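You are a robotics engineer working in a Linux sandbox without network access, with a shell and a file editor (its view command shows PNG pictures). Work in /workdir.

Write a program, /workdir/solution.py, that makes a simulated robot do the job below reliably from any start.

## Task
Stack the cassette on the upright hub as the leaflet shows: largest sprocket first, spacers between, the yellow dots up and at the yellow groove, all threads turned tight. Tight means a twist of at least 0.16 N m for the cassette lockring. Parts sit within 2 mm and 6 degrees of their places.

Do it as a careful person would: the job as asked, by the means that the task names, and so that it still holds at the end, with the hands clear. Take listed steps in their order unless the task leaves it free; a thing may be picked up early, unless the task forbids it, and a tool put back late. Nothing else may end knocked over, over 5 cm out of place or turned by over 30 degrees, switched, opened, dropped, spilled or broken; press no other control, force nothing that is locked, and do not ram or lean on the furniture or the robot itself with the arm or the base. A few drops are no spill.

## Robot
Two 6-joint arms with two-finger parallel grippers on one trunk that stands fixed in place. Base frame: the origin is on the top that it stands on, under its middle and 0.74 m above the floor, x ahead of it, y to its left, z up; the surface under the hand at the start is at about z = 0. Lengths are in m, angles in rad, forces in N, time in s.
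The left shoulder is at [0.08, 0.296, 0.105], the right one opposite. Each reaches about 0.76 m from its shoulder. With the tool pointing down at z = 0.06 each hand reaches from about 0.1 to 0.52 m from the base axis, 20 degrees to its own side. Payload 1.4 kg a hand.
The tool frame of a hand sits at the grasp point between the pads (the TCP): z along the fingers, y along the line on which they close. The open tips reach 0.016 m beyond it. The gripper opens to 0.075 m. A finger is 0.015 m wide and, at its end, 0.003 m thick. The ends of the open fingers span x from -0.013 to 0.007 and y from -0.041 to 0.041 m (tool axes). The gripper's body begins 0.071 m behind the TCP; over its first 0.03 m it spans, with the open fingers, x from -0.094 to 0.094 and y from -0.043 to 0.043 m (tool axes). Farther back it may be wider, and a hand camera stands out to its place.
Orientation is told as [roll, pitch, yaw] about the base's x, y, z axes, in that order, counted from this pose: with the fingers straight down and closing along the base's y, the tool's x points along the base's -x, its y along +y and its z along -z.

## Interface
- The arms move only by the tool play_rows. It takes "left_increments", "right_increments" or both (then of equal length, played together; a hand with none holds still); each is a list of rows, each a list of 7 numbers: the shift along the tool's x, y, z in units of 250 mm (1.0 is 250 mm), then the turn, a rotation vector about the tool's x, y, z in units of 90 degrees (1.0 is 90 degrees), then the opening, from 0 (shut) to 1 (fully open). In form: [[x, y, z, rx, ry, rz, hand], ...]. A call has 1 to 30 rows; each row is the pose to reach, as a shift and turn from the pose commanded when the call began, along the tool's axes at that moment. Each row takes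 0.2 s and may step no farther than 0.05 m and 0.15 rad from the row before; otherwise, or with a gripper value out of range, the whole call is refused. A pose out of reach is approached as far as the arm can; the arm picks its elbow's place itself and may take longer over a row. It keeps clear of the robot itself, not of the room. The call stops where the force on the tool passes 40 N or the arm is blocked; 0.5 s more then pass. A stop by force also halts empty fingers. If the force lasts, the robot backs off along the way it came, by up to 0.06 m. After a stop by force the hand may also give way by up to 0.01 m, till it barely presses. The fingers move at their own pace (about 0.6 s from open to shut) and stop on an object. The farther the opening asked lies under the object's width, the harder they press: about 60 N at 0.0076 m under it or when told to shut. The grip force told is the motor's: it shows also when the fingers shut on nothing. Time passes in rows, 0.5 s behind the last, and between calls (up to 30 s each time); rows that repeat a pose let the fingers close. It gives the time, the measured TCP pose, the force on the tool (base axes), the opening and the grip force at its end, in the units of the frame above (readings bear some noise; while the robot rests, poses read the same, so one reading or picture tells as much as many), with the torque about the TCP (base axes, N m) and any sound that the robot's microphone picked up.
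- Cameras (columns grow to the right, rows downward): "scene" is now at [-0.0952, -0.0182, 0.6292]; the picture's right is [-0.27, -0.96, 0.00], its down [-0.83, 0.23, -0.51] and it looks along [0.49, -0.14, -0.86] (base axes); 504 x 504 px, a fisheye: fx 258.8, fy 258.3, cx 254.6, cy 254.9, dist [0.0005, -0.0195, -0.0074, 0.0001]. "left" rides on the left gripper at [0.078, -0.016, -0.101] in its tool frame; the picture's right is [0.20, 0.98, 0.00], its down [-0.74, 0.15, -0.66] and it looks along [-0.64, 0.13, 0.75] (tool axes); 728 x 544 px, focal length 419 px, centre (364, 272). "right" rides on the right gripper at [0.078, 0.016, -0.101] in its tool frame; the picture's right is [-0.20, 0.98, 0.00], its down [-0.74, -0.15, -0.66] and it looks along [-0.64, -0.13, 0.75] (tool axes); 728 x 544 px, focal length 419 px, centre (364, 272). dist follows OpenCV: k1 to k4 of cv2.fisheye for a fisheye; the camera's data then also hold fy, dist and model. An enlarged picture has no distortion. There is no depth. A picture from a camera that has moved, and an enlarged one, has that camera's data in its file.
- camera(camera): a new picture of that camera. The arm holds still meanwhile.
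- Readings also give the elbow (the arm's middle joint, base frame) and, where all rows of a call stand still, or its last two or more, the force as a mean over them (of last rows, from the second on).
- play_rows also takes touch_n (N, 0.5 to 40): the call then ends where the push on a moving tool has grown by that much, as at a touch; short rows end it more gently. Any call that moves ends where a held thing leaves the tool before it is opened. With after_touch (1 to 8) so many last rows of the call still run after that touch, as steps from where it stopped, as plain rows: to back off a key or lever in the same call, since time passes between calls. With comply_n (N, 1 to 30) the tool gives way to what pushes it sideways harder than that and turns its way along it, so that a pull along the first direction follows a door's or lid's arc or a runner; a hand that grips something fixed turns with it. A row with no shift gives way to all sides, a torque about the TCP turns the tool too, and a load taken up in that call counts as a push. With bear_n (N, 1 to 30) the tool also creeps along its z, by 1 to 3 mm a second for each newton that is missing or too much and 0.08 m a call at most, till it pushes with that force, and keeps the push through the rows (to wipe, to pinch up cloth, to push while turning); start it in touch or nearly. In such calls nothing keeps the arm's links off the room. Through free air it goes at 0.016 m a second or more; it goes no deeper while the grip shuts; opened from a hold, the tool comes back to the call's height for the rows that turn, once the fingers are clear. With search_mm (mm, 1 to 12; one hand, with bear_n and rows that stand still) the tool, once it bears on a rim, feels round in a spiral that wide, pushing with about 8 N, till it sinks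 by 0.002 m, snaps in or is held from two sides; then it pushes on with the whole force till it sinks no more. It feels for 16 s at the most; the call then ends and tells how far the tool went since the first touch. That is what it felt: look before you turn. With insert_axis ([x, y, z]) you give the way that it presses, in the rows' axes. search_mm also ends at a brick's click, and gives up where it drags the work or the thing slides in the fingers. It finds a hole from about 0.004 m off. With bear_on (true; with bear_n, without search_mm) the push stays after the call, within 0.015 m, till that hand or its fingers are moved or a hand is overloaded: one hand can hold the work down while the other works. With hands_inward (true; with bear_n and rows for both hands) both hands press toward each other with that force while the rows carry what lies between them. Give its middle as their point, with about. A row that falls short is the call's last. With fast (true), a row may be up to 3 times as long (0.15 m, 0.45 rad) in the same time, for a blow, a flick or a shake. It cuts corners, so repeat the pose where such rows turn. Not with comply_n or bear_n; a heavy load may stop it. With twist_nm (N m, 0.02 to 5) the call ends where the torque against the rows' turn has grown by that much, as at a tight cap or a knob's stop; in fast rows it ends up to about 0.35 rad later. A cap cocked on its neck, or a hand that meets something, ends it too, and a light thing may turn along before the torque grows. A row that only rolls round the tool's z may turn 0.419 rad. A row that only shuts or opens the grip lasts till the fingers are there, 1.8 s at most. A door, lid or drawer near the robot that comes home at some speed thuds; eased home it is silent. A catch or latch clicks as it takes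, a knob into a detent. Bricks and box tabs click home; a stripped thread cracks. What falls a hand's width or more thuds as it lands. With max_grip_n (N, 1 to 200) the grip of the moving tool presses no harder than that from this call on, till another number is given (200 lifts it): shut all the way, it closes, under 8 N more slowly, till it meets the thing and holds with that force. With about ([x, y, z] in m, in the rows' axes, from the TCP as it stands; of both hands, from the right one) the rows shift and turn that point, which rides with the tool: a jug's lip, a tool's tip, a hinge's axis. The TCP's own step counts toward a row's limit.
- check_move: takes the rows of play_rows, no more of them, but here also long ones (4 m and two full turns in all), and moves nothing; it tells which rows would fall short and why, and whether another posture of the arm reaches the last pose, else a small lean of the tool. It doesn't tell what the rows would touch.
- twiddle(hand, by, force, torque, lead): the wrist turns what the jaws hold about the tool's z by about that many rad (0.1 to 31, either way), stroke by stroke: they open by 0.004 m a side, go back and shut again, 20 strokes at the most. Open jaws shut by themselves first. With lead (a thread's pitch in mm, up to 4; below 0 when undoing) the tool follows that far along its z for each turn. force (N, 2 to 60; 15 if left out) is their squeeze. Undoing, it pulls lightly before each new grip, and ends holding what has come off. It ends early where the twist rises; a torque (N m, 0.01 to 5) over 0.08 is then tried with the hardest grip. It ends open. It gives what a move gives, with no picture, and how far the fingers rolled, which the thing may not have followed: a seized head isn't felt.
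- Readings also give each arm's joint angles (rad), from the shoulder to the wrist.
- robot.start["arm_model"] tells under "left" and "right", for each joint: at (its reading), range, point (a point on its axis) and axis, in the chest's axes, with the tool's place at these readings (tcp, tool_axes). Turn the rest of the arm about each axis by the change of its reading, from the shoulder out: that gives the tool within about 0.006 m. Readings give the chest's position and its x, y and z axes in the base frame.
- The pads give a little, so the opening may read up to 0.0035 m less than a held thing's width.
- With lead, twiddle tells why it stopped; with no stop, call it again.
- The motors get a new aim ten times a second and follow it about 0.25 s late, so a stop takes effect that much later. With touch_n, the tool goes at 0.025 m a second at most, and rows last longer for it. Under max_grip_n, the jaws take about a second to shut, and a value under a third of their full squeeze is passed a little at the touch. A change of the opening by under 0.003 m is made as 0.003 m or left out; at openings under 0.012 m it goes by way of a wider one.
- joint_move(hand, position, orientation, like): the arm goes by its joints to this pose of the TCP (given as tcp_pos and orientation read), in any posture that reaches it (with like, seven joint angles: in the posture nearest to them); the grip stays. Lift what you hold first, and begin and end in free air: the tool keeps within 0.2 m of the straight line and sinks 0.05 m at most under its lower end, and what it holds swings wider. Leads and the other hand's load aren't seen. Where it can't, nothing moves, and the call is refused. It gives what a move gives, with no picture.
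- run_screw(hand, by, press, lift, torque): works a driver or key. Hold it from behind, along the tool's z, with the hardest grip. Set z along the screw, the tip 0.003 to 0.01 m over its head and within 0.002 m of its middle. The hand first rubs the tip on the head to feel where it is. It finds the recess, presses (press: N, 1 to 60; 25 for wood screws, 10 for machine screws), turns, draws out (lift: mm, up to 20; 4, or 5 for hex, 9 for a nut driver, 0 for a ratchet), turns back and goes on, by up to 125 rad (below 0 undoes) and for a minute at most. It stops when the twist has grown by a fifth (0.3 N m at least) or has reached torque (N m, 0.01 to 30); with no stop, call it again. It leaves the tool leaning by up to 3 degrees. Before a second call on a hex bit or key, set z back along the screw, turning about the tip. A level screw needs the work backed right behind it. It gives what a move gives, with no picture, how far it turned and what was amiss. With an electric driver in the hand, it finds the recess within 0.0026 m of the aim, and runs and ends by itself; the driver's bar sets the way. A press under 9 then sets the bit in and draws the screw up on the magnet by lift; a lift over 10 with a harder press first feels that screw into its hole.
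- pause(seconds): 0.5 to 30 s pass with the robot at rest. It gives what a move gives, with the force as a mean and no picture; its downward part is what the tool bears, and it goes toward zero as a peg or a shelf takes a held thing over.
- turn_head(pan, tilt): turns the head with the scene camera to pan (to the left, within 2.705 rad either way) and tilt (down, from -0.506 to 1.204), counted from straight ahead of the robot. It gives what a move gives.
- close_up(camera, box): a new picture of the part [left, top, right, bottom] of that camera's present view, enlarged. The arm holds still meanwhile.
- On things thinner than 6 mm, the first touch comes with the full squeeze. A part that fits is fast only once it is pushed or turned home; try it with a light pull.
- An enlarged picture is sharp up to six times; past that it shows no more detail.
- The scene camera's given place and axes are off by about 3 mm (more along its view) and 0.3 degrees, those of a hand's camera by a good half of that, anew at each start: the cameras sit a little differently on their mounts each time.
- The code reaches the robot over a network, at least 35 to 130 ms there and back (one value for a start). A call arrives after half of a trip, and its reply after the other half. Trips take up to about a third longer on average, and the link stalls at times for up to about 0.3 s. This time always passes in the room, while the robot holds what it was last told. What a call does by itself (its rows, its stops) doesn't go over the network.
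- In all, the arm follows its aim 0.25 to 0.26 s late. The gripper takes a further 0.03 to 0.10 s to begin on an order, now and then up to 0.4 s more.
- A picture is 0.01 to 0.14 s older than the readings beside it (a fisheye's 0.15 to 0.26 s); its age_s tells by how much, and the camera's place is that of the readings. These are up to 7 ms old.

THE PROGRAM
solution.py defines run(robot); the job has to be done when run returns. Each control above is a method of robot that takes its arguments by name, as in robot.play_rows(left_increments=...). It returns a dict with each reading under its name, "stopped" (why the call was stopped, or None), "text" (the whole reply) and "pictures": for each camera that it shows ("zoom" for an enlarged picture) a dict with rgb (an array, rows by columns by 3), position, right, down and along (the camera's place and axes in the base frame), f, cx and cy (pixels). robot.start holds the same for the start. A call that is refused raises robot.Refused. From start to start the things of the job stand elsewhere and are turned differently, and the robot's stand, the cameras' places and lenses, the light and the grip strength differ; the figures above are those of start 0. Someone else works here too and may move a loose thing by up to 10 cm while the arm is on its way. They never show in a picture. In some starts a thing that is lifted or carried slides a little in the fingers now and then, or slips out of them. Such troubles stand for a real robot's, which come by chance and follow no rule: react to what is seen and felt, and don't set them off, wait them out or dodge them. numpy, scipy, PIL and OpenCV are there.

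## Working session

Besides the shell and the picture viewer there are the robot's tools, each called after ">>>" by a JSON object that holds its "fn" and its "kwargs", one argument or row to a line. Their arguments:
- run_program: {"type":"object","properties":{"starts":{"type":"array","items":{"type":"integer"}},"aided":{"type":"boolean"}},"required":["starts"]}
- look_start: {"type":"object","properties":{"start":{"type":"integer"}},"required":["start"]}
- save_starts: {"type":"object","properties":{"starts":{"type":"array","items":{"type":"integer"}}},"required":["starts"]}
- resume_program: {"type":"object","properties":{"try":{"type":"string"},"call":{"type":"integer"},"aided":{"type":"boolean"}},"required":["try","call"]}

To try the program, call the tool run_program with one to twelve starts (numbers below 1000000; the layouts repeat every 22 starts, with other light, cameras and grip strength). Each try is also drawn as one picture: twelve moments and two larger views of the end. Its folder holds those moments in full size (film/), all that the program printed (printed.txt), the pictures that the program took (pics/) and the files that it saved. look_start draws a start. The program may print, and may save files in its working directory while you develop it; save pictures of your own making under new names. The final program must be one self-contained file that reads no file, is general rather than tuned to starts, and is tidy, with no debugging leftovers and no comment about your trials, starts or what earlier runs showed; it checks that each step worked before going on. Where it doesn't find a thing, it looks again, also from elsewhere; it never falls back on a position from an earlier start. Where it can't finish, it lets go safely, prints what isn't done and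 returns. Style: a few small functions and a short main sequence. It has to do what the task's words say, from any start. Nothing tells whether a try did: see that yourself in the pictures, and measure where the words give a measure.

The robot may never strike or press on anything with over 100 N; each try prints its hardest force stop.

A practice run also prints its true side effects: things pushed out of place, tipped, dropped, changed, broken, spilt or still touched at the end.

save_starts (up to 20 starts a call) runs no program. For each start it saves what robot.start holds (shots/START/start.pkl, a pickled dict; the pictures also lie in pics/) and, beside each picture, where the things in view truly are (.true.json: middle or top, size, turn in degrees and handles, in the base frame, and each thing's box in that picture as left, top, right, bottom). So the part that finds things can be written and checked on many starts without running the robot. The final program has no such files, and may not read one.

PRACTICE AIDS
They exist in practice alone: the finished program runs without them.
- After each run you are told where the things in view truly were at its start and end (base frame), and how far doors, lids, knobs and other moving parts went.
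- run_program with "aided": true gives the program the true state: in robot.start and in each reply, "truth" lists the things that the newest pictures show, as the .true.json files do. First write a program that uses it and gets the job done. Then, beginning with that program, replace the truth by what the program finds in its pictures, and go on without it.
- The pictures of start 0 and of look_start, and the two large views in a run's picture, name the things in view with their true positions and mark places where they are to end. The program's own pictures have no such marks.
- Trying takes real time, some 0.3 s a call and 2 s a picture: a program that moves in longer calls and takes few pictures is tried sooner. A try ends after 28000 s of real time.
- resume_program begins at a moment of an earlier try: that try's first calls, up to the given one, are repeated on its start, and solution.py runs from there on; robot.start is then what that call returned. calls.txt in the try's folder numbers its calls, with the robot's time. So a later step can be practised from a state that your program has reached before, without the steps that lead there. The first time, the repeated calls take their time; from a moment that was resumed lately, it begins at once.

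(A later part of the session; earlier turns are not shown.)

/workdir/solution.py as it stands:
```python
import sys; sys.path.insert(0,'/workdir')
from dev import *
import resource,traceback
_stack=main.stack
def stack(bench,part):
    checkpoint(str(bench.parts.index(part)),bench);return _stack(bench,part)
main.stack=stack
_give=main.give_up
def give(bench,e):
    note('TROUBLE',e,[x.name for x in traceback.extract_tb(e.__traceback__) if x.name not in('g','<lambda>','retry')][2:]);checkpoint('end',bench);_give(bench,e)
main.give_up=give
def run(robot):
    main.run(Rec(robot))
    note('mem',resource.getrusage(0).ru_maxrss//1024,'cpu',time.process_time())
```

```bash
cd /workdir; ls; wc -l src/*.py main.py solution.py; df -h . | tail -1
```

```text
__pycache__
build.py
dev.py
fake.py
lib0.py
lib1.py
lib2.py
lib3.py
lib4.py
main.py
models.py
pics
runs
see.py
sheet.py
shots
solution.py
src
start0
tmp
vis1.py
   165 src/a_geo.py
   255 src/b_arm.py
   138 src/c_see.py
   205 src/d_models.py
    70 src/e_survey.py
    76 src/f_bench.py
   148 src/g_plan.py
   126 src/h_rack.py
   272 src/i_hub.py
  1455 main.py
    14 solution.py
  2924 total
/dev/vda        252G  7.0G   75G   9% /
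```

```bash
cd /workdir; cat src/a_geo.py src/b_arm.py
```

```text
"""Stacks the ten-speed cassette on its hub and turns the lockring tight."""
import contextlib
import itertools

import cv2
import numpy as np
from numpy.linalg import inv, norm
from scipy import ndimage, optimize
from scipy.spatial.transform import Rotation

X, Y, Z = np.eye(3)
RANDOM = np.random.default_rng(0)


class Trouble(Exception):
    """A step did not work."""


def retry(times, step, recover):
    """Gives what the step gives; after a trouble it recovers and tries again."""
    for _ in range(times - 1):
        try:
            return step()
        except Trouble:
            recover()
    return step()


# ---------------------------------------------------------------- poses (4 x 4, also in batches)

def pose(place=(0, 0, 0), axes=np.eye(3)):
    place, axes = np.asarray(place, float), np.asarray(axes)
    T = np.zeros(np.broadcast_shapes(place.shape[:-1], axes.shape[:-2]) + (4, 4))
    T[..., :3, :3], T[..., :3, 3], T[..., 3, 3] = axes, place, 1
    return T


def turn(axis, angle):
    K = np.cross(np.eye(3), axis)
    angle = np.asarray(angle, float)[..., None, None]
    return pose(axes=np.eye(3) + np.sin(angle) * K + (1 - np.cos(angle)) * K @ K)


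def twist(v):
    return pose(v[..., :3], Rotation.from_rotvec(v[..., 3:]).as_matrix())


def untwist(T):
    return np.concatenate([T[..., :3, 3], Rotation.from_matrix(T[..., :3, :3]).as_rotvec()], -1)


def moved(T, by):
    return pose(by) @ T


def lifted(T, height):
    return moved(T, np.multiply.outer(height, Z))


def apply(T, points):
    return points @ np.swapaxes(T[..., :3, :3], -1, -2) + T[..., None, :3, 3]


def unit(v):
    return v / (norm(v, axis=-1, keepdims=True) + 1e-12)


def heading(T):
    return np.arctan2(T[1, 0], T[0, 0])


def level(T):
    return pose(T[:3, 3]) @ turn(Z, heading(T))


def wrap(angle):
    return (angle + np.pi) % (2 * np.pi) - np.pi


def grid(*values):
    return [v.ravel() for v in np.meshgrid(*values, indexing="ij")]


def line(start, end, step=0.02, angle=0.1):
    """The poses of a straight move, without its start."""
    v = untwist(inv(start) @ end)
    n = int(max(norm(v[:3]) / step, norm(v[3:]) / angle)) + 1
    return start @ twist(np.outer(np.arange(1, n + 1) / n, v))


# ---------------------------------------------------------------- kinematics of an arm

DOWN = pose(axes=np.diag([-1.0, 1, -1]))
FLANGE = pose([0.1663, 0, -0.044]) @ turn(Y, np.pi / 2)
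UPPER_ARM, FOREARM, BEND = 0.264, np.hypot(0.245, 0.06), np.arctan2(0.06, 0.245)
LOW = np.array([-2.58, -1.536, 0.35, -1.536, -1.536, -2.059])
HIGH = np.array([2.58, 2.059, 3.054, 1.536, 1.536, 2.059])


def links(base, q):
    """The poses of upper arm, forearm, wrist and tool."""
    upper = pose(base) @ turn(Z, q[..., 0]) @ pose([0.02, 0, 0]) @ turn(Y, q[..., 1])
    fore = upper @ pose([0, 0, UPPER_ARM]) @ turn(Y, q[..., 2] - np.pi / 2)
    wrist = fore @ pose([0.245, 0, 0.06]) @ turn(Y, q[..., 3])
    return upper, fore, wrist, wrist @ pose([0.074, 0, 0]) @ turn(Z, q[..., 4]) @ turn(X, q[..., 5]) @ FLANGE


def joints(base, T):
    """The joint angles for a tool pose; out of reach they lie beyond the elbow's range."""
    W = T @ inv(FLANGE)
    x, y, z = np.moveaxis(W[..., :3, 3] - base, -1, 0)
    swing = np.arctan2(y, x)
    M = turn(Z, -swing) @ W
    pitch = np.arctan2(-M[..., 2, 0], M[..., 0, 0])
    out, up = np.hypot(x, y) - 0.02 - 0.074 * np.cos(pitch), z + 0.074 * np.sin(pitch)
    elbow = np.arccos(np.clip((out**2 + up**2 - UPPER_ARM**2 - FOREARM**2) / (2 * UPPER_ARM * FOREARM), -1, 1))
    shoulder = np.arctan2(out, up) - np.arctan2(FOREARM * np.sin(elbow), UPPER_ARM + FOREARM * np.cos(elbow))
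    return np.stack([swing, shoulder, elbow + BEND, pitch - shoulder - elbow - BEND + np.pi / 2,
                     np.arcsin(np.clip(M[..., 1, 0], -1, 1)), np.arctan2(-M[..., 1, 2], M[..., 1, 1])], -1)


class Solid:
    """An obstacle: a box with the given half sizes, rounded about its z by radius."""

    def __init__(self, place, half, radius=0.0):
        self.inverse, self.half, self.radius = inv(place), np.array(half), radius

    def gap(self, balls):
        d = abs(apply(self.inverse, balls[..., :3])) - self.half
        side = np.hypot(np.maximum(d[..., 0], 0), np.maximum(d[..., 1], 0)) - self.radius
        return (np.hypot(np.maximum(side, 0), np.maximum(d[..., 2], 0)) - balls[..., 3]).min(-1)


def post(place, radius, bottom, top):
    return Solid(pose([place[0], place[1], (bottom + top) / 2]), [0, 0, (top - bottom) / 2], radius)


def carried(T, balls):
    centres = apply(T, balls[:, :3])
    return np.concatenate([centres, np.broadcast_to(balls[:, 3:], centres.shape[:-1] + (1,))], -1)


def gap_between(a, b):
    gaps = [(norm(a[..., :3] - ball[..., None, :3], axis=-1) - a[..., 3] - ball[..., 3:]).min(-1)
            for ball in np.moveaxis(b, -2, 0)]
    return np.min(gaps, 0)


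# Balls (x, y, z, radius) that cover the links.
UPPER_BALLS = np.array([(0, 0, z, r) for z, r in ((0, 0.036), (0.041, 0.036), (0.1, 0.028), (0.15, 0.03), (0.21, 0.032), (0.264, 0.042))])
FORE_BALLS = np.array([(x, 0, 0.06, 0.038) for x in (0.03, 0.085, 0.14, 0.19, 0.245)])
WRIST_BALLS = np.array([(0.04, 0, 0.02, 0.042), (0.074, 0, 0.065, 0.042)])
HAND_BALLS = np.array([(-0.044, 0, z, 0.032) for z in (-0.125, -0.165)]
                      + [(x, y, -0.083, 0.026) for x in (-0.075, -0.043, -0.011) for y in (-0.026, 0.026)])


def camera_balls(side):
    return np.array([(0.085, -0.016 * side, -0.112, 0.026), (0.035, -0.008 * side, -0.113, 0.016)])


def finger_balls(width):
    """From the roots to the two tips."""
    plate = ((-0.081, -0.063, 0.016), (-0.042, -0.055, 0.015), (-0.005, -0.055, 0.016), (-0.028, -0.027, 0.009),
             (-0.004, -0.024, 0.009), (-0.008, -0.005, 0.007), (0.001, 0.009, 0.005))
    return np.array([(x, s * (width / 2 + r - 0.003), z, r) for x, z, r in plate for s in (1, -1)])


# ---------------------------------------------------------------- an arm

FULL_OPENING = 0.075
ROW_UNITS = np.repeat([0.25, np.pi / 2], 3)
ERROR_SPREAD = np.r_[np.radians([1, 0.4, 0.4, 1, 1, 5]), 0.01, 0.01, 0.01]
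PARKED = {"left": (1.8, -0.3, 1.5, 0.5, 0, 0), "right": (-2.0, 0.2, 1.1, 0.6, 0, 0)}
WRIST_SLACK = np.array([0, 0, 0, 0.06, 0, 0])
TRUNK = Solid(pose(0.035 * X) @ turn(Y, -0.37), [0, 0, 0.7], 0.034)
OUT_OF_SIGHT = (-2.45, 1.0, 0.6, -1.0, 0, 0)
SHOULDER_BALLS, FINGER_BALLS = 2, len(finger_balls(0))


class Arm:
    """Takes and gives true poses: the readings are corrected by joint offsets and a shift of the base."""

    def __init__(self, robot, hand, obstacles):
        self.robot, self.hand, self.obstacles = robot, hand, obstacles
        self.side = 1 if hand == "left" else -1
        self.base = np.array([0.06, 0.3 * self.side, 0.105])
        self.error = np.zeros(9)
        self.reply = robot.start
        self.told = self.reading
        self.opening = min(self.width, FULL_OPENING)
        self.part, self.hold, self.way_back = None, np.eye(4), None
        self.other, self.barred = None, []
        self.picture = robot.camera(camera=hand)["pictures"][hand]
        view, model = View(self.picture), finger_model(self.width)
        fingers = view.fit(model, view.slide(model, self.reading, 0.005), [0.002, 0.002, 0.002, 0.0001, 0.0001, 0.003])
        off = (inv(self.reading) @ fingers.place)[:3, 3] if fingers.share > 0.5 else np.zeros(3)
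        self.mount = pose(-off) @ inv(self.reading) @ camera_pose(self.picture)

    @property
    def reading(self):
        axes = Rotation.from_euler("xyz", self.reply[self.hand + "_orientation"]).as_matrix()
        return pose(self.reply[self.hand + "_tcp_pos"], axes) @ DOWN

    @property
    def width(self):
        return self.reply[self.hand + "_gripper_width"]

    @property
    def tool(self):
        return self.corrected(self.reading)

    @property
    def aim(self):
        return self.corrected(self.told)

    @property
    def held(self):
        """The pose of the part in the hand; hold is the tool's pose in that part's frame."""
        return self.tool @ inv(self.hold)

    @property
    def lag(self):
        return self.aim @ inv(self.tool)

    def forward(self, q):
        return links(self.base + self.error[6:], q + self.error[:6])[-1]

    def inverse(self, T):
        return joints(self.base + self.error[6:], T) - self.error[:6]

    def corrected(self, reading):
        return self.forward(joints(self.base, reading))

    def balls(self, q, width, error):
        """The balls round upper arm, forearm with wrist, camera, and hand with fingers."""
        upper, fore, wrist, tool = links(self.base + error[6:], q + error[:6])
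        return (carried(upper, UPPER_BALLS), np.concatenate([carried(fore, FORE_BALLS), carried(wrist, WRIST_BALLS)], -2),
                carried(tool, camera_balls(self.side)), carried(tool, np.r_[HAND_BALLS, finger_balls(width)]))

    def body(self):
        return np.concatenate(self.balls(self.inverse(self.tool), max(self.width, self.opening), self.error))

    def room_to_robot(self, q, width, load):
        """The robot keeps clear of itself by its readings, so the arm's errors don't count here."""
        upper, fore, camera, grip = self.balls(q, width, 0 * self.error)
        grip = np.concatenate([grip, *load], -2)
        plate, whole = Solid(pose(self.base * (1, 1, 0)), [0.034, 0.093, 0.049]), np.concatenate([upper, fore, camera, grip], -2)
        gaps = [TRUNK.gap(whole), post(self.other.base, 0.06, 0, 0.14).gap(whole), norm(fore[:, -1, :2] - self.base[:2], axis=-1) - 0.08]
        for balls, margin in ((camera, 0.002), (grip, 0.011)):
            gaps += [plate.gap(balls) - margin, gap_between(balls, upper) - margin]
        return np.min(gaps, 0)

    def room(self, q, width=None, near=()):
        """The least distance to anything, with 0.1 rad to a joint's end counting as 0.02 m.

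        The fingers may touch the obstacles that are named in near."""
        q, width = np.asarray(q), width or max(self.width, self.opening)
        play = np.minimum(q - LOW, HIGH - q).min(-1)
        inside = np.minimum(q - LOW, HIGH + WRIST_SLACK - q).min(-1) > 0
        room = np.where(inside, 0.005 + np.maximum(0.15 * play, 0.05 * play), -0.01)
        if not inside.any():
            return room
        q = q[inside]
        load = [carried(self.forward(q) @ inv(self.hold), self.part.balls())] if self.part and not near else []
        whole = np.concatenate([*self.balls(q, width, self.error), *load], -2)[:, SHOULDER_BALLS:]
        gaps = [room[inside], self.room_to_robot(q, width, load)] + [0.06 * norm(q - barred, axis=-1) for barred in self.barred]
        gaps += [solid.gap(whole[:, :-FINGER_BALLS] if name in near else whole) for name, solid in self.obstacles()]
        if not near:
            gaps.append(gap_between(whole, self.other.body()) - 0.015)
        room[inside] = np.min(gaps, 0)
        return room

    def reachable(self, poses):
        """The joint angles for the poses; where the wrist can't bend that far, the tool leans outward."""
        for _ in range(6):
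            q = self.inverse(poses)
            excess = np.maximum(q[:, 3] - HIGH[3] + 0.004, 0)
            poses = pose(poses[:, :3, 3]) @ twist(np.c_[0 * q[:, :3], polar(excess / 2, q[:, 0] - np.pi / 2)]) @ pose(axes=poses[:, :3, :3])
        return q

    def rows(self, poses, opening):
        steps = untwist(inv(self.told) @ poses) / ROW_UNITS
        return {self.hand + "_increments": [[*map(float, step), float(opening / FULL_OPENING)] for step in steps]}

    def play(self, poses, opening=None, **options):
        """Moves through the poses; gives the reason if it ended early."""
        self.opening = self.opening if opening is None else opening
        poses = links(self.base, self.reachable(np.array([*line(self.aim, poses[0], 0.048, 0.145)[:-1], *poses])))[-1]
        for i in range(0, len(poses), 30):
            try:
                self.reply = self.robot.play_rows(**self.rows(poses[i:i + 30], self.opening), **options)
            except self.robot.Refused:
                return "refused"
            self.told = poses[i:i + 30][-1]
            reason = self.reply["stopped"] or "out of reach" * ("out of reach" in self.reply["text"])
            if reason:
                self.aim_anew()
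                return reason
        return ""

    def aim_anew(self):
        """After a call that ended early, the commanded pose is set to the measured one."""
        self.told = self.reading
        if "now the measured" not in self.reply["text"]:
            with contextlib.suppress(self.robot.Refused):
                self.reply = self.robot.joint_move(hand=self.hand, position=self.reply[self.hand + "_tcp_pos"],
                                                   orientation=self.reply[self.hand + "_orientation"])

    def follow(self, poses, opening=None, **options):
        if self.play(poses, opening, **options):
            self.barred.append(self.inverse(self.tool))
            raise Trouble(f"the {self.hand} arm was held up")

    def move(self, T, step=0.02, opening=None, rest=0):
        self.follow([*line(self.aim, T, step)] + [T] * rest, opening)

    def grip(self, opening, **options):
        self.follow([self.aim] * 2, opening, **options)

    def take(self, part, hold, way):
        """Notes the part that the tool has taken out by that way."""
        self.part, self.hold, self.way_back = part, hold, way[::-1] @ inv(hold)

    def relax(self):
        """Aims at where the tool is, so that it stops pushing."""
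        self.move(self.tool)

    def settle(self, T, across=0.001, height=0.0006):
        """Aims beyond T by what the soft joints fall short of it; since they stick and slip, that may take some tries."""
        for _ in range(8):
            miss = untwist(inv(self.tool) @ T)
            if (abs(T - self.tool)[:3, 3] < (across, across, height)).all() and norm(miss[3:]) < 0.015:
                return
            if norm((self.tool - self.aim)[:3, 3] / (0.008, 0.008, 0.018)) > 1:
                raise Trouble(f"the {self.hand} hand touches something")
            self.move(self.aim @ twist(0.8 * miss), 0.01)

    def clear_ways(self, starts, ends, tight):
        """Which straight ways in joint space keep their distance; near the tight places less of it will do."""
        clear = np.ones(len(starts), bool)
        for parts in ((0.25, 0.5, 0.75, 1), np.arange(1, 32, 2) / 32, np.arange(1, 64, 2) / 64):
            q = starts[clear, None] + (ends - starts)[clear, None] * np.array(parts)[:, None]
            need = np.min([room - 0.003 + 0.04 * norm(q - place, axis=-1) for place, room in tight], 0)
            clear[clear] = (self.room(q) > np.minimum(0.018, need)).all(-1)
            if not clear.any():
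                break
        return clear

    def route(self, start, goal):
        """Grows ways from both ends till two of them can be joined."""
        tight, trees = [(end, self.room(end)) for end in (start, goal)], ([[start]], [[goal]])
        tried = np.zeros((0, 0), bool)
        for _ in range(40):
            tips = [np.array([way[-1] for way in tree]) for tree in trees]
            lengths = [np.array([norm(np.diff(way, axis=0), axis=1).sum() for way in tree]) for tree in trees]
            cost = np.add.outer(*lengths) + norm(tips[0][:, None] - tips[1], axis=-1)
            tried = np.pad(tried, [(0, now - before) for now, before in zip(cost.shape, tried.shape)])
            cost = np.where(tried, np.inf, cost * RANDOM.uniform(1, 1.3, cost.shape))
            i, j = np.unravel_index(np.argsort(cost, None)[:80], cost.shape)
            tried[i, j] = True
            for k in np.flatnonzero(self.clear_ways(tips[0][i], tips[1][j], tight)):
                return trees[0][i[k]] + trees[1][j[k]][::-1]
            for tree, own, far in zip(trees, tips, (goal, start)):
                parents, spread = RANDOM.integers(len(tree), size=60), RANDOM.uniform(0.1, 0.7, (60, 1))
                vias = own[parents] + RANDOM.uniform(0, 0.4, (60, 1)) * (far - own[parents])
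                vias += spread * (RANDOM.normal(size=(60, 6)) - [0, 0.7, 0, 0, 0, 0])
                tree += [tree[parents[k]] + [vias[k]] for k in np.flatnonzero(self.clear_ways(own[parents], vias, tight))]
        raise Trouble(f"the {self.hand} arm finds no free way")

    def travel(self, T, opening=None):
        """Goes to T round the obstacles."""
        self.opening = self.opening if opening is None else opening
        way = self.route(self.inverse(self.aim), self.inverse(T))
        poses = []
        for a, b in zip(way, way[1:]):
            if norm(b - a) > 1e-6:
                fine = self.forward(np.linspace(a, b, 101))
                steps = untwist(inv(fine[:-1]) @ fine[1:])
                rows = np.maximum(norm(steps[:, :3], axis=1) / 0.046, norm(steps[:, 3:], axis=1) / 0.14).max() * 100
                poses += [*self.forward(np.linspace(a, b, int(rows) + 2)[1:]), self.forward(b)]
        self.follow(poses or [T])

    def rise(self):
        """Takes the fingers straight up, leaning the hand outward so that the wrist can follow."""
        T, parts = self.aim, np.arange(1, 9) / 8
        across = turn(Z, self.inverse(T)[0])[:3, 1]
        self.follow(pose(T[:3, 3] + np.outer(parts, 0.16 * Z)) @ turn(across, -0.8 * parts) @ pose(axes=T[:3, :3]))

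    def park(self, posture=None):
        parked = np.array(posture or PARKED[self.hand])
        if self.inverse(self.aim)[0] * self.side < abs(parked[0]) - 0.2:
            self.travel(self.forward(parked))

    def look(self, point=None, size=None):
        """A picture from the hand's camera, enlarged to a square of that size round the point."""
        if point is None:
            picture = self.robot.camera(camera=self.hand)["pictures"][self.hand]
        else:
            picture = enlarge(self.robot, self.hand, self.picture, self.tool @ self.mount, point, size)
        axes = self.reading[:3, :3].T @ camera_pose(picture)[:3, :3]
        return View(picture, self.tool @ pose(self.mount[:3, 3], axes))

    def vantage(self, point, toward, distance, spread=0.2, near=None):
        """A free tool pose from which the camera sees the point, from about the direction toward."""
        n = 6000
        away = unit(unit(toward) + RANDOM.normal(0, spread, (n, 3)))
        far = distance * RANDOM.uniform(0.85, 1.5, n)
        aside = turn(Y, RANDOM.uniform(-0.3, 0.3, n)) @ turn(X, RANDOM.uniform(-0.35, -0.08, n))
        across = unit(np.cross(away, RANDOM.normal(size=(n, 3))))
        cameras = pose(point + away * far[:, None], np.stack([across, np.cross(across, away), -away], -1)) @ aside
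        tools = cameras @ inv(self.mount)
        q = self.inverse(tools)
        room = self.room(q)
        near = self.inverse(self.aim if near is None else near)
        cost = norm(away - unit(toward), axis=1) + 0.5 * far / distance + 0.15 * norm(q - near, axis=1)
        sight = np.r_[point, 0] + np.c_[away * far[:, None], np.zeros(n)][:, None] * np.linspace(0.15, 1, 8)[:, None]
        cost += 40 * np.maximum(0.04 - room, 0) + 30 * np.maximum(0.05 - gap_between(sight, self.other.body()[:-FINGER_BALLS]), 0)
        if room[cost.argmin()] < 0.015:
            raise Trouble(f"the {self.hand} camera can't get there")
        return tools[cost.argmin()]
```

```bash
cd /workdir; cat src/c_see.py src/d_models.py src/e_survey.py
```

```text
# ---------------------------------------------------------------- fitting edge models to pictures

TINTS = {"light": [[0.33, 0.34, 0.33]], "dark": [[-0.33, -0.34, -0.33]], "yellow": [[0.5, 0.5, -1]],
         "blue": [[-1, 0, 1]], "red": [[1, -1, 0]], "any": 0.7 * np.eye(3)}


def camera_pose(picture):
    u, _, v = np.linalg.svd(np.c_[picture["right"], picture["down"], picture["along"]])
    return pose(picture["position"], u @ v)


def pixels(picture, points):
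    """Where points, given in the camera's axes, show in a picture."""
    xy = points[..., :2] / np.maximum(points[..., 2:], 1e-3)
    if "dist" in picture:
        r = norm(xy, axis=-1, keepdims=True) + 1e-9
        xy = xy / r * np.arctan(r) * np.polyval([*picture["dist"][::-1], 1], np.arctan(r) ** 2)
    focal, centre = np.float32([[picture["f"], picture.get("fy", picture["f"])], [picture["cx"], picture["cy"]]])
    return xy * focal + centre - 0.5


def enlarge(robot, camera, picture, place, point, size):
    seen = apply(inv(place), np.array([point]))[0]
    shape = np.array(picture["rgb"].shape[1::-1], float)
    half = min(picture["f"] * size / norm(seen) / shape[1], 1) * shape / 2
    middle = np.clip(pixels(picture, seen) + 0.5, half, shape - half)
    box = [float(v) for v in (*(middle - half), *(middle + half))]
    return robot.close_up(camera=camera, box=box)["pictures"]["zoom"]


def sample(image, spots):
    spots = spots.astype(np.float32)
    values = cv2.remap(image, spots[..., 0], spots[..., 1], cv2.INTER_LINEAR, borderMode=cv2.BORDER_REPLICATE)
    return values.reshape(*spots.shape[:2], -1)


class View:
    """A picture and the pose of its camera."""

    def __init__(self, picture, place=None):
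        self.picture, self.place = picture, camera_pose(picture) if place is None else place
        self.smooth = cv2.GaussianBlur(picture["rgb"].astype(np.float32), (0, 0), 0.8) / 255
        self.tints = {}

    def tint(self, name):
        if name not in self.tints:
            self.tints[name] = self.smooth @ np.float32(TINTS[name]).T
        return self.tints[name]

    def pixels(self, points):
        return pixels(self.picture, apply(inv(self.place), points))

    def shows(self, spots):
        return ((spots > 2) & (spots < np.array(self.smooth.shape[1::-1]) - 3)).all(-1)

    def scale(self, T):
        return self.picture["f"] / norm(T[:3, 3] - self.place[:3, 3])

    def at_height(self, T, height):
        """T, shifted along the line of sight to that height."""
        sight = T[:3, 3] - self.place[:3, 3]
        return moved(T, sight * (height - T[2, 3]) / sight[2])

    def outline(self, edges, T):
        """The edge points that count from here, their pixels and their outward normals in the picture."""
        points, along, out = edges((inv(T) @ self.place)[:3, 3])
        spots, ahead, outside = (self.pixels(apply(T, points + 1e-4 * step)) for step in (0, along, out))
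        normals = unit(ahead - spots)[:, ::-1] * [-1, 1]
        return points, spots, normals * np.sign(((outside - spots) * normals).sum(1))[:, None]

    def contrast(self, name, spots, across):
        step = sample(self.tint(name), spots - across) - sample(self.tint(name), spots + across)
        return (norm(step, axis=-1) if name == "any" else step[..., 0]) * self.shows(spots)

    def ranked(self, model, T, poses, blur):
        """The poses near T, in the order of how well the model's edges lie on edges in the picture."""
        score = 0
        for name, edges in model:
            points, _, normals = self.outline(edges, T)
            if len(points):
                spots = pixels(self.picture, apply(np.float32(inv(self.place) @ poses), np.float32(points)))
                score += np.clip(self.contrast(name, spots, normals * max(1.5, blur * self.scale(T))), -0.05, 0.12).sum(1)
        return poses[np.argsort(-score)]

    def slide(self, model, T, reach):
        """Shifts T across the line of sight to where the model matches best."""
        shifts = np.stack(grid(*[np.linspace(-reach, reach, 41)] * 2), -1)
        return self.ranked(model, T, moved(T, shifts[norm(shifts, axis=1) <= reach] @ self.place[:3, :2].T), reach / 20)[0]

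    def find(self, mark, model, guess, reach, spread):
        """Finds a mark of the model within reach of the guess, then the pose round it that fits best."""
        T = self.slide(mark, guess, reach)
        sight, starts = unit(T[:3, 3] - self.place[:3, 3]), T[None]
        for size, pinned in ((1, mark), (0.3, model)):
            pivots = pose(RANDOM.choice(self.outline(pinned[0][1], T)[0], 2000))
            depths = size * RANDOM.normal(size=2000) / norm(sight @ T[:3, :3] / spread[:3])
            turns = twist(RANDOM.normal(size=(2000, 6)) * np.r_[0.0003, 0.0003, 0.0003, size * np.array(spread[3:])])
            tries = moved(RANDOM.choice(starts, 2000) @ pivots, np.outer(depths, sight)) @ turns @ inv(pivots)
            starts = self.ranked(model, T, tries, 0.0007)[:40]
        return max((self.fit(model, start, spread, T) for start in starts[:3]), key=lambda fit: fit.share)

    def probe(self, name, edges, T, reach):
        """For each edge point: how far off the picture's edge lies, how that changes with T, a weight and a tolerance."""
        points, spots, normals = self.outline(edges, T)
        if not len(points):
            return np.zeros(0), np.zeros((0, 6)), np.zeros(0), np.zeros(0)
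        rates = np.stack([((self.pixels(apply(T, points + 1e-4 * e)) - spots) * normals).sum(1) for e in (X, Y, Z)], 1) * 1e4
        span = int(max(3, reach * self.scale(T)))
        steps = np.arange(-span, span + 1)
        slope = self.contrast(name, spots[:, None] + normals[:, None] * steps[:, None], normals[:, None]) / 2
        best = np.argmax(slope * (1 - 0.5 * (steps / span) ** 2), 1)
        inner = np.clip(best, 1, 2 * span - 1)
        a, b, c = (slope[np.arange(len(best)), inner + i] for i in (-1, 0, 1))
        off = steps[inner] + np.clip((a - c) / (2 * (a - 2 * b + c) - 1e-9), -1, 1)
        weight = ((best == inner) & (b > 0.008)) * np.minimum(b / 0.03, 1)
        return off, np.c_[rates, np.cross(points, rates)], weight, np.full(len(off), max(1, span / 4))

    def fit(self, model, T, spread, guess=None):
        """The pose near T at which the model fits, within about spread (m and rad, in its own axes) of the guess."""
        guess, prior = T if guess is None else guess, np.diag(1 / np.square(spread))
        for reach in np.repeat((0.002, 0.0012, 0.0007, 0.0004), 2):
            off, rates, weight, tolerance = map(np.concatenate, zip(*[self.probe(*part, T, reach) for part in model]))
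            change, pull = np.zeros(6), prior @ untwist(inv(guess) @ T)
            for _ in range(5):
                trust = weight / (1 + ((off - rates @ change) / tolerance) ** 2) ** 2 / tolerance**2
                firmness = rates.T @ (rates * trust[:, None]) + prior
                change = np.linalg.solve(firmness, rates.T @ (trust * off) - pull)
            T = T @ twist(change)
        return Fit(T, np.mean((weight > 0) & (abs(off - rates @ change) < 1)), firmness)


class Fit:
    """A fitted pose, the share of the model's edges that lie on edges in the picture, and the pose's firmness."""

    def __init__(self, place, share, firmness):
        self.place, self.share, self.firmness = place, share, firmness


# ---------------------------------------------------------------- the things' shapes
# A model lists (tint, edges); edges(eye) gives points, directions and normals that point away from the tint.

TEETH = (36, 32, 28, 24, 21, 18, 16, 14, 12, 11)
PLATE, SPACER, COLLAR = 0.0016, 0.00235, 0.0018
SHOULDER, HUB_HEIGHT = -0.0376, 0.162
SLOT_PITCH, RACK_FLOOR = 0.0383, 0.012
RACK_HALF, BOARD_HALF = (0.13, 0.065), (0.115, 0.175)
# Places on the board, from its middle: x points from the sprockets' row to the spacers.
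SPROCKET_PEGS = {14: (-0.071, 0.132, 0.025), 12: (-0.071, 0.042, 0.025), 11: (-0.071, -0.043, 0.025)}
LOCKRING_PEG = (-0.071, -0.128, 0.028)
SPACER_PEGS = [(0.011, 0.108 - 0.072 * i, 0.0272) for i in range(4)] + [(0.081, 0.144 - 0.072 * i, 0.0272) for i in range(5)]


def tip_radius(teeth):
    return 0.00635 / np.sin(np.pi / teeth) + 0.0019


def polar(radius, angle):
    return np.stack([radius * np.cos(angle), radius * np.sin(angle), 0 * angle], -1)


def circle(radius, count, inward=False):
    out = polar(1, np.arange(count) * 2 * np.pi / count)
    return radius * out, -out if inward else out


def polygon(corners):
    points, along, _ = lines([(a, b, Z) for a, b in zip(corners, np.roll(corners, -1, 0))], 0.0015)(None)
    return points, np.cross(along, Z)


def toothed_rim(teeth):
    tip, corners = tip_radius(teeth), []
    for angle in np.pi / 2 + np.arange(teeth) * 2 * np.pi / teeth:
        corners += [*apply(turn(Z, angle), np.array([(tip, -0.00165, 0), (tip, 0.00165, 0)]))]
        gullet = (tip - 0.0019) * X + polar(0.00395, np.radians(np.linspace(242, 118, 7)))
        corners += [*apply(turn(Z, angle + np.pi / teeth), gullet)]
    return polygon(corners)


def splined_bore():
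    angles = np.radians(np.add.outer(40 * np.arange(9), (-4, 4, 16, 24))).ravel()
    return polar(np.tile((0.0165, 0.0165, 0.0176, 0.0176), 9), angles), polar(-1, angles)


def lines(segments, step=0.001):
    rows = []
    for a, b, out in np.array(segments, float).reshape(-1, 3, 3):
        count = max(1, int(norm(b - a) / step))
        rows += [(a + (b - a) * (i + 0.5) / count, unit(b - a), out) for i in range(count)]
    edges = tuple(np.array(rows).reshape(-1, 3, 3).swapaxes(0, 1))
    return lambda eye: edges


def wall(loop, top, bottom, hide=False):
    """The outline of an upright wall along a loop; with hide, only where it faces away from the eye."""
    points, out = loop

    def edges(eye):
        facing = ((eye - points) * out).sum(1) > 0
        heights = np.where(facing == (eye[2] > top), bottom, top)
        keep = ~(facing & hide)
        return (points + np.outer(heights, Z))[keep], np.cross(Z, out)[keep], out[keep]
    return edges


def plate(loop, half):
    """The edges of a plate's face, and those of its other face where they show."""
    points, out = loop

    def edges(eye):
        facing, face = ((eye - points) * out).sum(1) > 0, np.sign(eye[2]) * half * Z
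        normals = np.r_[out, out[facing]]
        return np.r_[points + face, points[facing] - face], np.cross(Z, normals), normals
    return edges


def bevelled(loop, height, bevel):
    points, out = loop

    def edges(eye):
        beyond = ((eye - points) * out).sum(1) < height - eye[2]
        return points + height * Z - bevel * np.where(beyond[:, None], out, Z), np.cross(Z, out), out
    return edges


def placed(model, T):
    def move(edges):
        def moved_edges(eye):
            points, along, out = edges(apply(inv(T), eye[None])[0])
            return apply(T, points), along @ T[:3, :3].T, out @ T[:3, :3].T
        return moved_edges
    return [(name, move(edges)) for name, edges in model]


def beside_hub(model, top):
    """Without the edges that the hub hides, which stands that far out of the part."""
    def trimmed(edges):
        def shown_edges(eye):
            points, along, out = edges(eye)
            sight = points[:, None] + (eye - points)[:, None] * np.linspace(0.2, 1, 5)[:, None] * top / eye[2]
            keep = norm(sight[..., :2], axis=-1).min(1) > 0.0178
            return points[keep], along[keep], out[keep]
        return shown_edges
    return [(name, trimmed(edges)) for name, edges in model] if top > 0.002 else model


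def sprocket_model(teeth, up=np.zeros(3)):
    """x points to the yellow dot, z out of the dot's face. Standing in the rack, only the side that is up shows."""
    def shown(points, out, outside=0.0):
        keep = (points @ up > -0.01) & (norm(points, axis=1) > outside)
        return points[keep], out[keep]

    if teeth == 11:
        edges = [plate(shown(*toothed_rim(teeth), 0.021), PLATE / 2), wall(splined_bore(), COLLAR, COLLAR),
                 wall(circle(0.0203, 50), COLLAR, COLLAR)]
    else:
        edges = [plate(shown(*loop), PLATE / 2) for loop in (toothed_rim(teeth), splined_bore())]
    return [("any", outline) for outline in edges] + dot_model(teeth)


def dot_model(teeth):
    place, size = {11: (0.0187, 0.0015), 12: (0.0193, 0.0017)}.get(teeth, (0.0205, 0.00225))
    return placed([("yellow", wall(circle(size, 16), 0, 0))], pose([place, 0, COLLAR if teeth == 11 else PLATE / 2]))


def spacer_model():
    return [("blue", wall(circle(0.0205, 90), SPACER / 2, -SPACER / 2)),
            ("blue", wall(circle(0.0178, 70, True), SPACER / 2, -SPACER / 2, True))]


def lockring_model():
    """Its frame lies in the middle of its knurled head."""
    knurl = polygon(polar(np.tile((0.02, 0.0192), 48), np.arange(96) * np.pi / 48))
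    return [("red", wall(knurl, 0.002, -0.002)), ("red", wall(circle(0.0115, 60, True), 0.0017, -0.002, True))]


def cap_model():
    """The hub's frame lies in the middle of its top, with x toward the yellow groove."""
    return [("light", bevelled(circle(0.00955, 60), -0.001, 0.00047)),
            ("light", bevelled(circle(0.00595, 40, True), -0.001, 0.00047))]


def hub_model(bare=0.036):
    """The hub's top and that much of its splines."""
    def flanks(eye):
        out = polar(1, np.arctan2(eye[1], eye[0]) + np.arccos(0.01722 / norm(eye[:2])) * np.array([1, -1]))
        return lines([(0.01722 * u - 0.004 * Z, 0.01722 * u - min(bare, 0.02) * Z, u) for u in out])(eye)

    def rim(eye):
        points, along, out = wall(circle(0.01497, 80, True), 0, 0)(eye)
        far = ((eye - points) * out).sum(1) > 0
        return points[far], along[far], out[far]

    def groove(eye):
        sides = [s for s in (1, -1) if s * eye[1] < 0.4 * norm(eye[:2])]
        return lines([((0.01605, s * 0.00262, -0.001), (0.01605, s * 0.00262, 0.002 - bare), s * Y) for s in sides])(eye)

    return cap_model() + [("light", rim)] + [("yellow", groove), ("any", flanks)] * (bare > 0.008)


def finger_model(width):
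    segments = []
    for s in (1, -1):
        y = s * width / 2
        segments += [((0.006, y + s * 0.00276, 0.013), (0.006, y + s * 0.0058, -0.004), s * Y),
                     ((-0.00537, y, 0.0149), (-0.01793, y, 0.001), Z - X), ((0.002, y, 0.01492), (-0.006, y, 0.01492), Z)]
        segments += [((0.006, y + s * 0.0003, 0.0142), (0.006, y + s * 0.0024, 0.0142), Z)] * 3
    return [("dark", lines(segments, 0.0007))]


class Part:
    """A sprocket, a spacer or the lockring. seat is the height of its middle in the hub's frame once it is stacked."""

    def __init__(self, name, model, radius, seat, teeth=0, peg=None):
        self.name, self.model, self.radius, self.seat, self.teeth = name, model, radius, seat, teeth
        self.mark = dot_model(teeth) if teeth else model
        self.peg = None if peg is None else pose(peg) @ turn(Z, np.pi * (teeth > 0))
        self.threaded, self.rolled = seat > 0, 0.0

    def fits(self, width):
        """Whether fingers that read this width hold the part."""
        return 0.0003 < width < 0.003 if self.peg is None else abs(width + 0.0012 - 2 * self.radius) < 0.003

    def disc(self, T):
        return Solid(T, [0, 0, PLATE / 2], self.radius)

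    def balls(self):
        rings = np.arange(self.radius - 0.007, 0.01, -0.022)
        return np.array([(*point, 0.01) for r in rings for point in circle(r, int(r / 0.0035) + 2)[0]])


def cassette():
    """The parts in the order in which they go on the hub."""
    parts = []
    for i, teeth in enumerate(TEETH):
        bottom = SHOULDER + i * (PLATE + SPACER)
        if i:
            parts.append(Part(f"spacer {i}", spacer_model(), 0.0205, bottom - SPACER / 2, peg=SPACER_PEGS[i - 1]))
        parts.append(Part(f"the {teeth} tooth sprocket", sprocket_model(teeth), tip_radius(teeth), bottom + PLATE / 2,
                          teeth, SPROCKET_PEGS.get(teeth)))
    return parts + [Part("the lockring", lockring_model(), 0.02, 0.004, peg=LOCKRING_PEG)]


# ---------------------------------------------------------------- the bench, seen from the head

CELL = 0.004
GROUND = np.stack(np.meshgrid(np.arange(-0.12, 0.76, CELL), np.arange(-1.04, 0.72, CELL), 0, indexing="ij"), -1)[:, :, 0]


def colours(view, height):
    """Maps of the bench at that height: where it shows mat, wood, paper and yellow."""
    spots = view.pixels(GROUND + height * Z)
    rgb = sample(view.smooth, spots) * view.shows(spots)[..., None]
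    total = rgb.sum(-1) + 0.02
    red, green, blue = np.moveaxis(rgb, -1, 0) / total
    mat = green - red > 0.035
    return {"mat": mat, "wood": (red - green > 0.03) & (red - green < 0.2) & (green - blue > 0.045),
            "paper": (total > 1.7 * np.median(total[mat])) & (abs(red - blue) < 0.09) & ~mat,
            "yellow": (np.minimum(red, green) - blue) * total}


def find_plank(wood, half, open_end=0.0):
    """The pose of the wooden rectangle with these half sizes, and how well it fits.

    That much of its far end may be hidden."""
    span = np.arange(-60, 61) * CELL
    spots = np.stack(np.meshgrid(span, span, 0, indexing="ij"), -1)[:, :, 0]
    found = []
    for angle in np.radians(np.arange(-50, 50, 1.5)):
        local = apply(turn(Z, -angle), spots)
        out = (abs(local[..., :2]) - half).max(-1)
        shown = local[..., 0] < half[0] - open_end if open_end else True
        border = shown * np.clip(-out / CELL * 2, -1, 1) * (abs(out) < 0.014)
        pattern = border / abs(border).sum() + 0.5 * (out < 0) / (out < 0).sum()
        score = cv2.filter2D(wood.astype(np.float32), -1, pattern.astype(np.float32), borderType=cv2.BORDER_CONSTANT)
        best = np.unravel_index(score.argmax(), score.shape)
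        found.append((pose(GROUND[best]) @ turn(Z, angle), score[best]))
    return max(found, key=lambda candidate: candidate[1])


def yellow_spots(view, count=8):
    """Places where the hub may stand: thin yellow marks at the height of its groove."""
    yellow = colours(view, HUB_HEIGHT - 0.018)["yellow"]
    ridge = ndimage.gaussian_filter(yellow, 1) - ndimage.maximum_filter(ndimage.minimum_filter(yellow, 4), 8)
    ridge[(ridge < ndimage.maximum_filter(ridge, 9)) | (GROUND[..., 0] < 0.12)] = -1
    return GROUND.reshape(-1, 3)[np.argsort(-ridge.ravel())[:count]] + (0.016, 0, HUB_HEIGHT)


class Clutter:
    """Whatever else stands on the bench: leaflets that lean back, and things up to a hand's width high."""

    def __init__(self, view, known):
        low = colours(view, 0.05)
        other = ~low["mat"] & ~low["wood"] & (GROUND[..., 0] > 0.2)
        paper = colours(view, 0)["paper"] & (GROUND[..., 0] > 0.2)
        eye = view.place[:3, 3]
        for mask, level_of_map in ((other, 0.05), (paper, 0)):
            heights = (np.arange(0, 0.19, 0.015) - level_of_map) / (eye[2] - level_of_map)
            spots = GROUND[mask] + level_of_map * Z
            sight = spots[:, None] + heights[:, None] * (eye - spots)[:, None]
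            sight = np.concatenate([sight, np.full(sight.shape[:2] + (1,), 0.02)], -1)
            mask[mask] = np.min([solid.gap(sight) for solid in known], 0) > 0
        paper = ndimage.binary_opening(paper, iterations=2)
        behind = np.cumsum(np.maximum.accumulate(paper), 0) * CELL
        height = np.maximum(0.11 * ndimage.binary_opening(other, iterations=2), np.minimum(1.9 * behind, 0.28))
        filled = height[::2, ::2, None] > np.arange(0.004, 0.45, 2 * CELL)
        self.distance = ndimage.distance_transform_edt(~filled) * 2 * CELL - CELL

    def gap(self, balls):
        cells = np.moveaxis((balls[..., :3] - GROUND[0, 0] - 0.004 * Z) / (2 * CELL), -1, 0)
        return (ndimage.map_coordinates(self.distance, cells, order=1, mode="nearest") - balls[..., 3]).min(-1)
```

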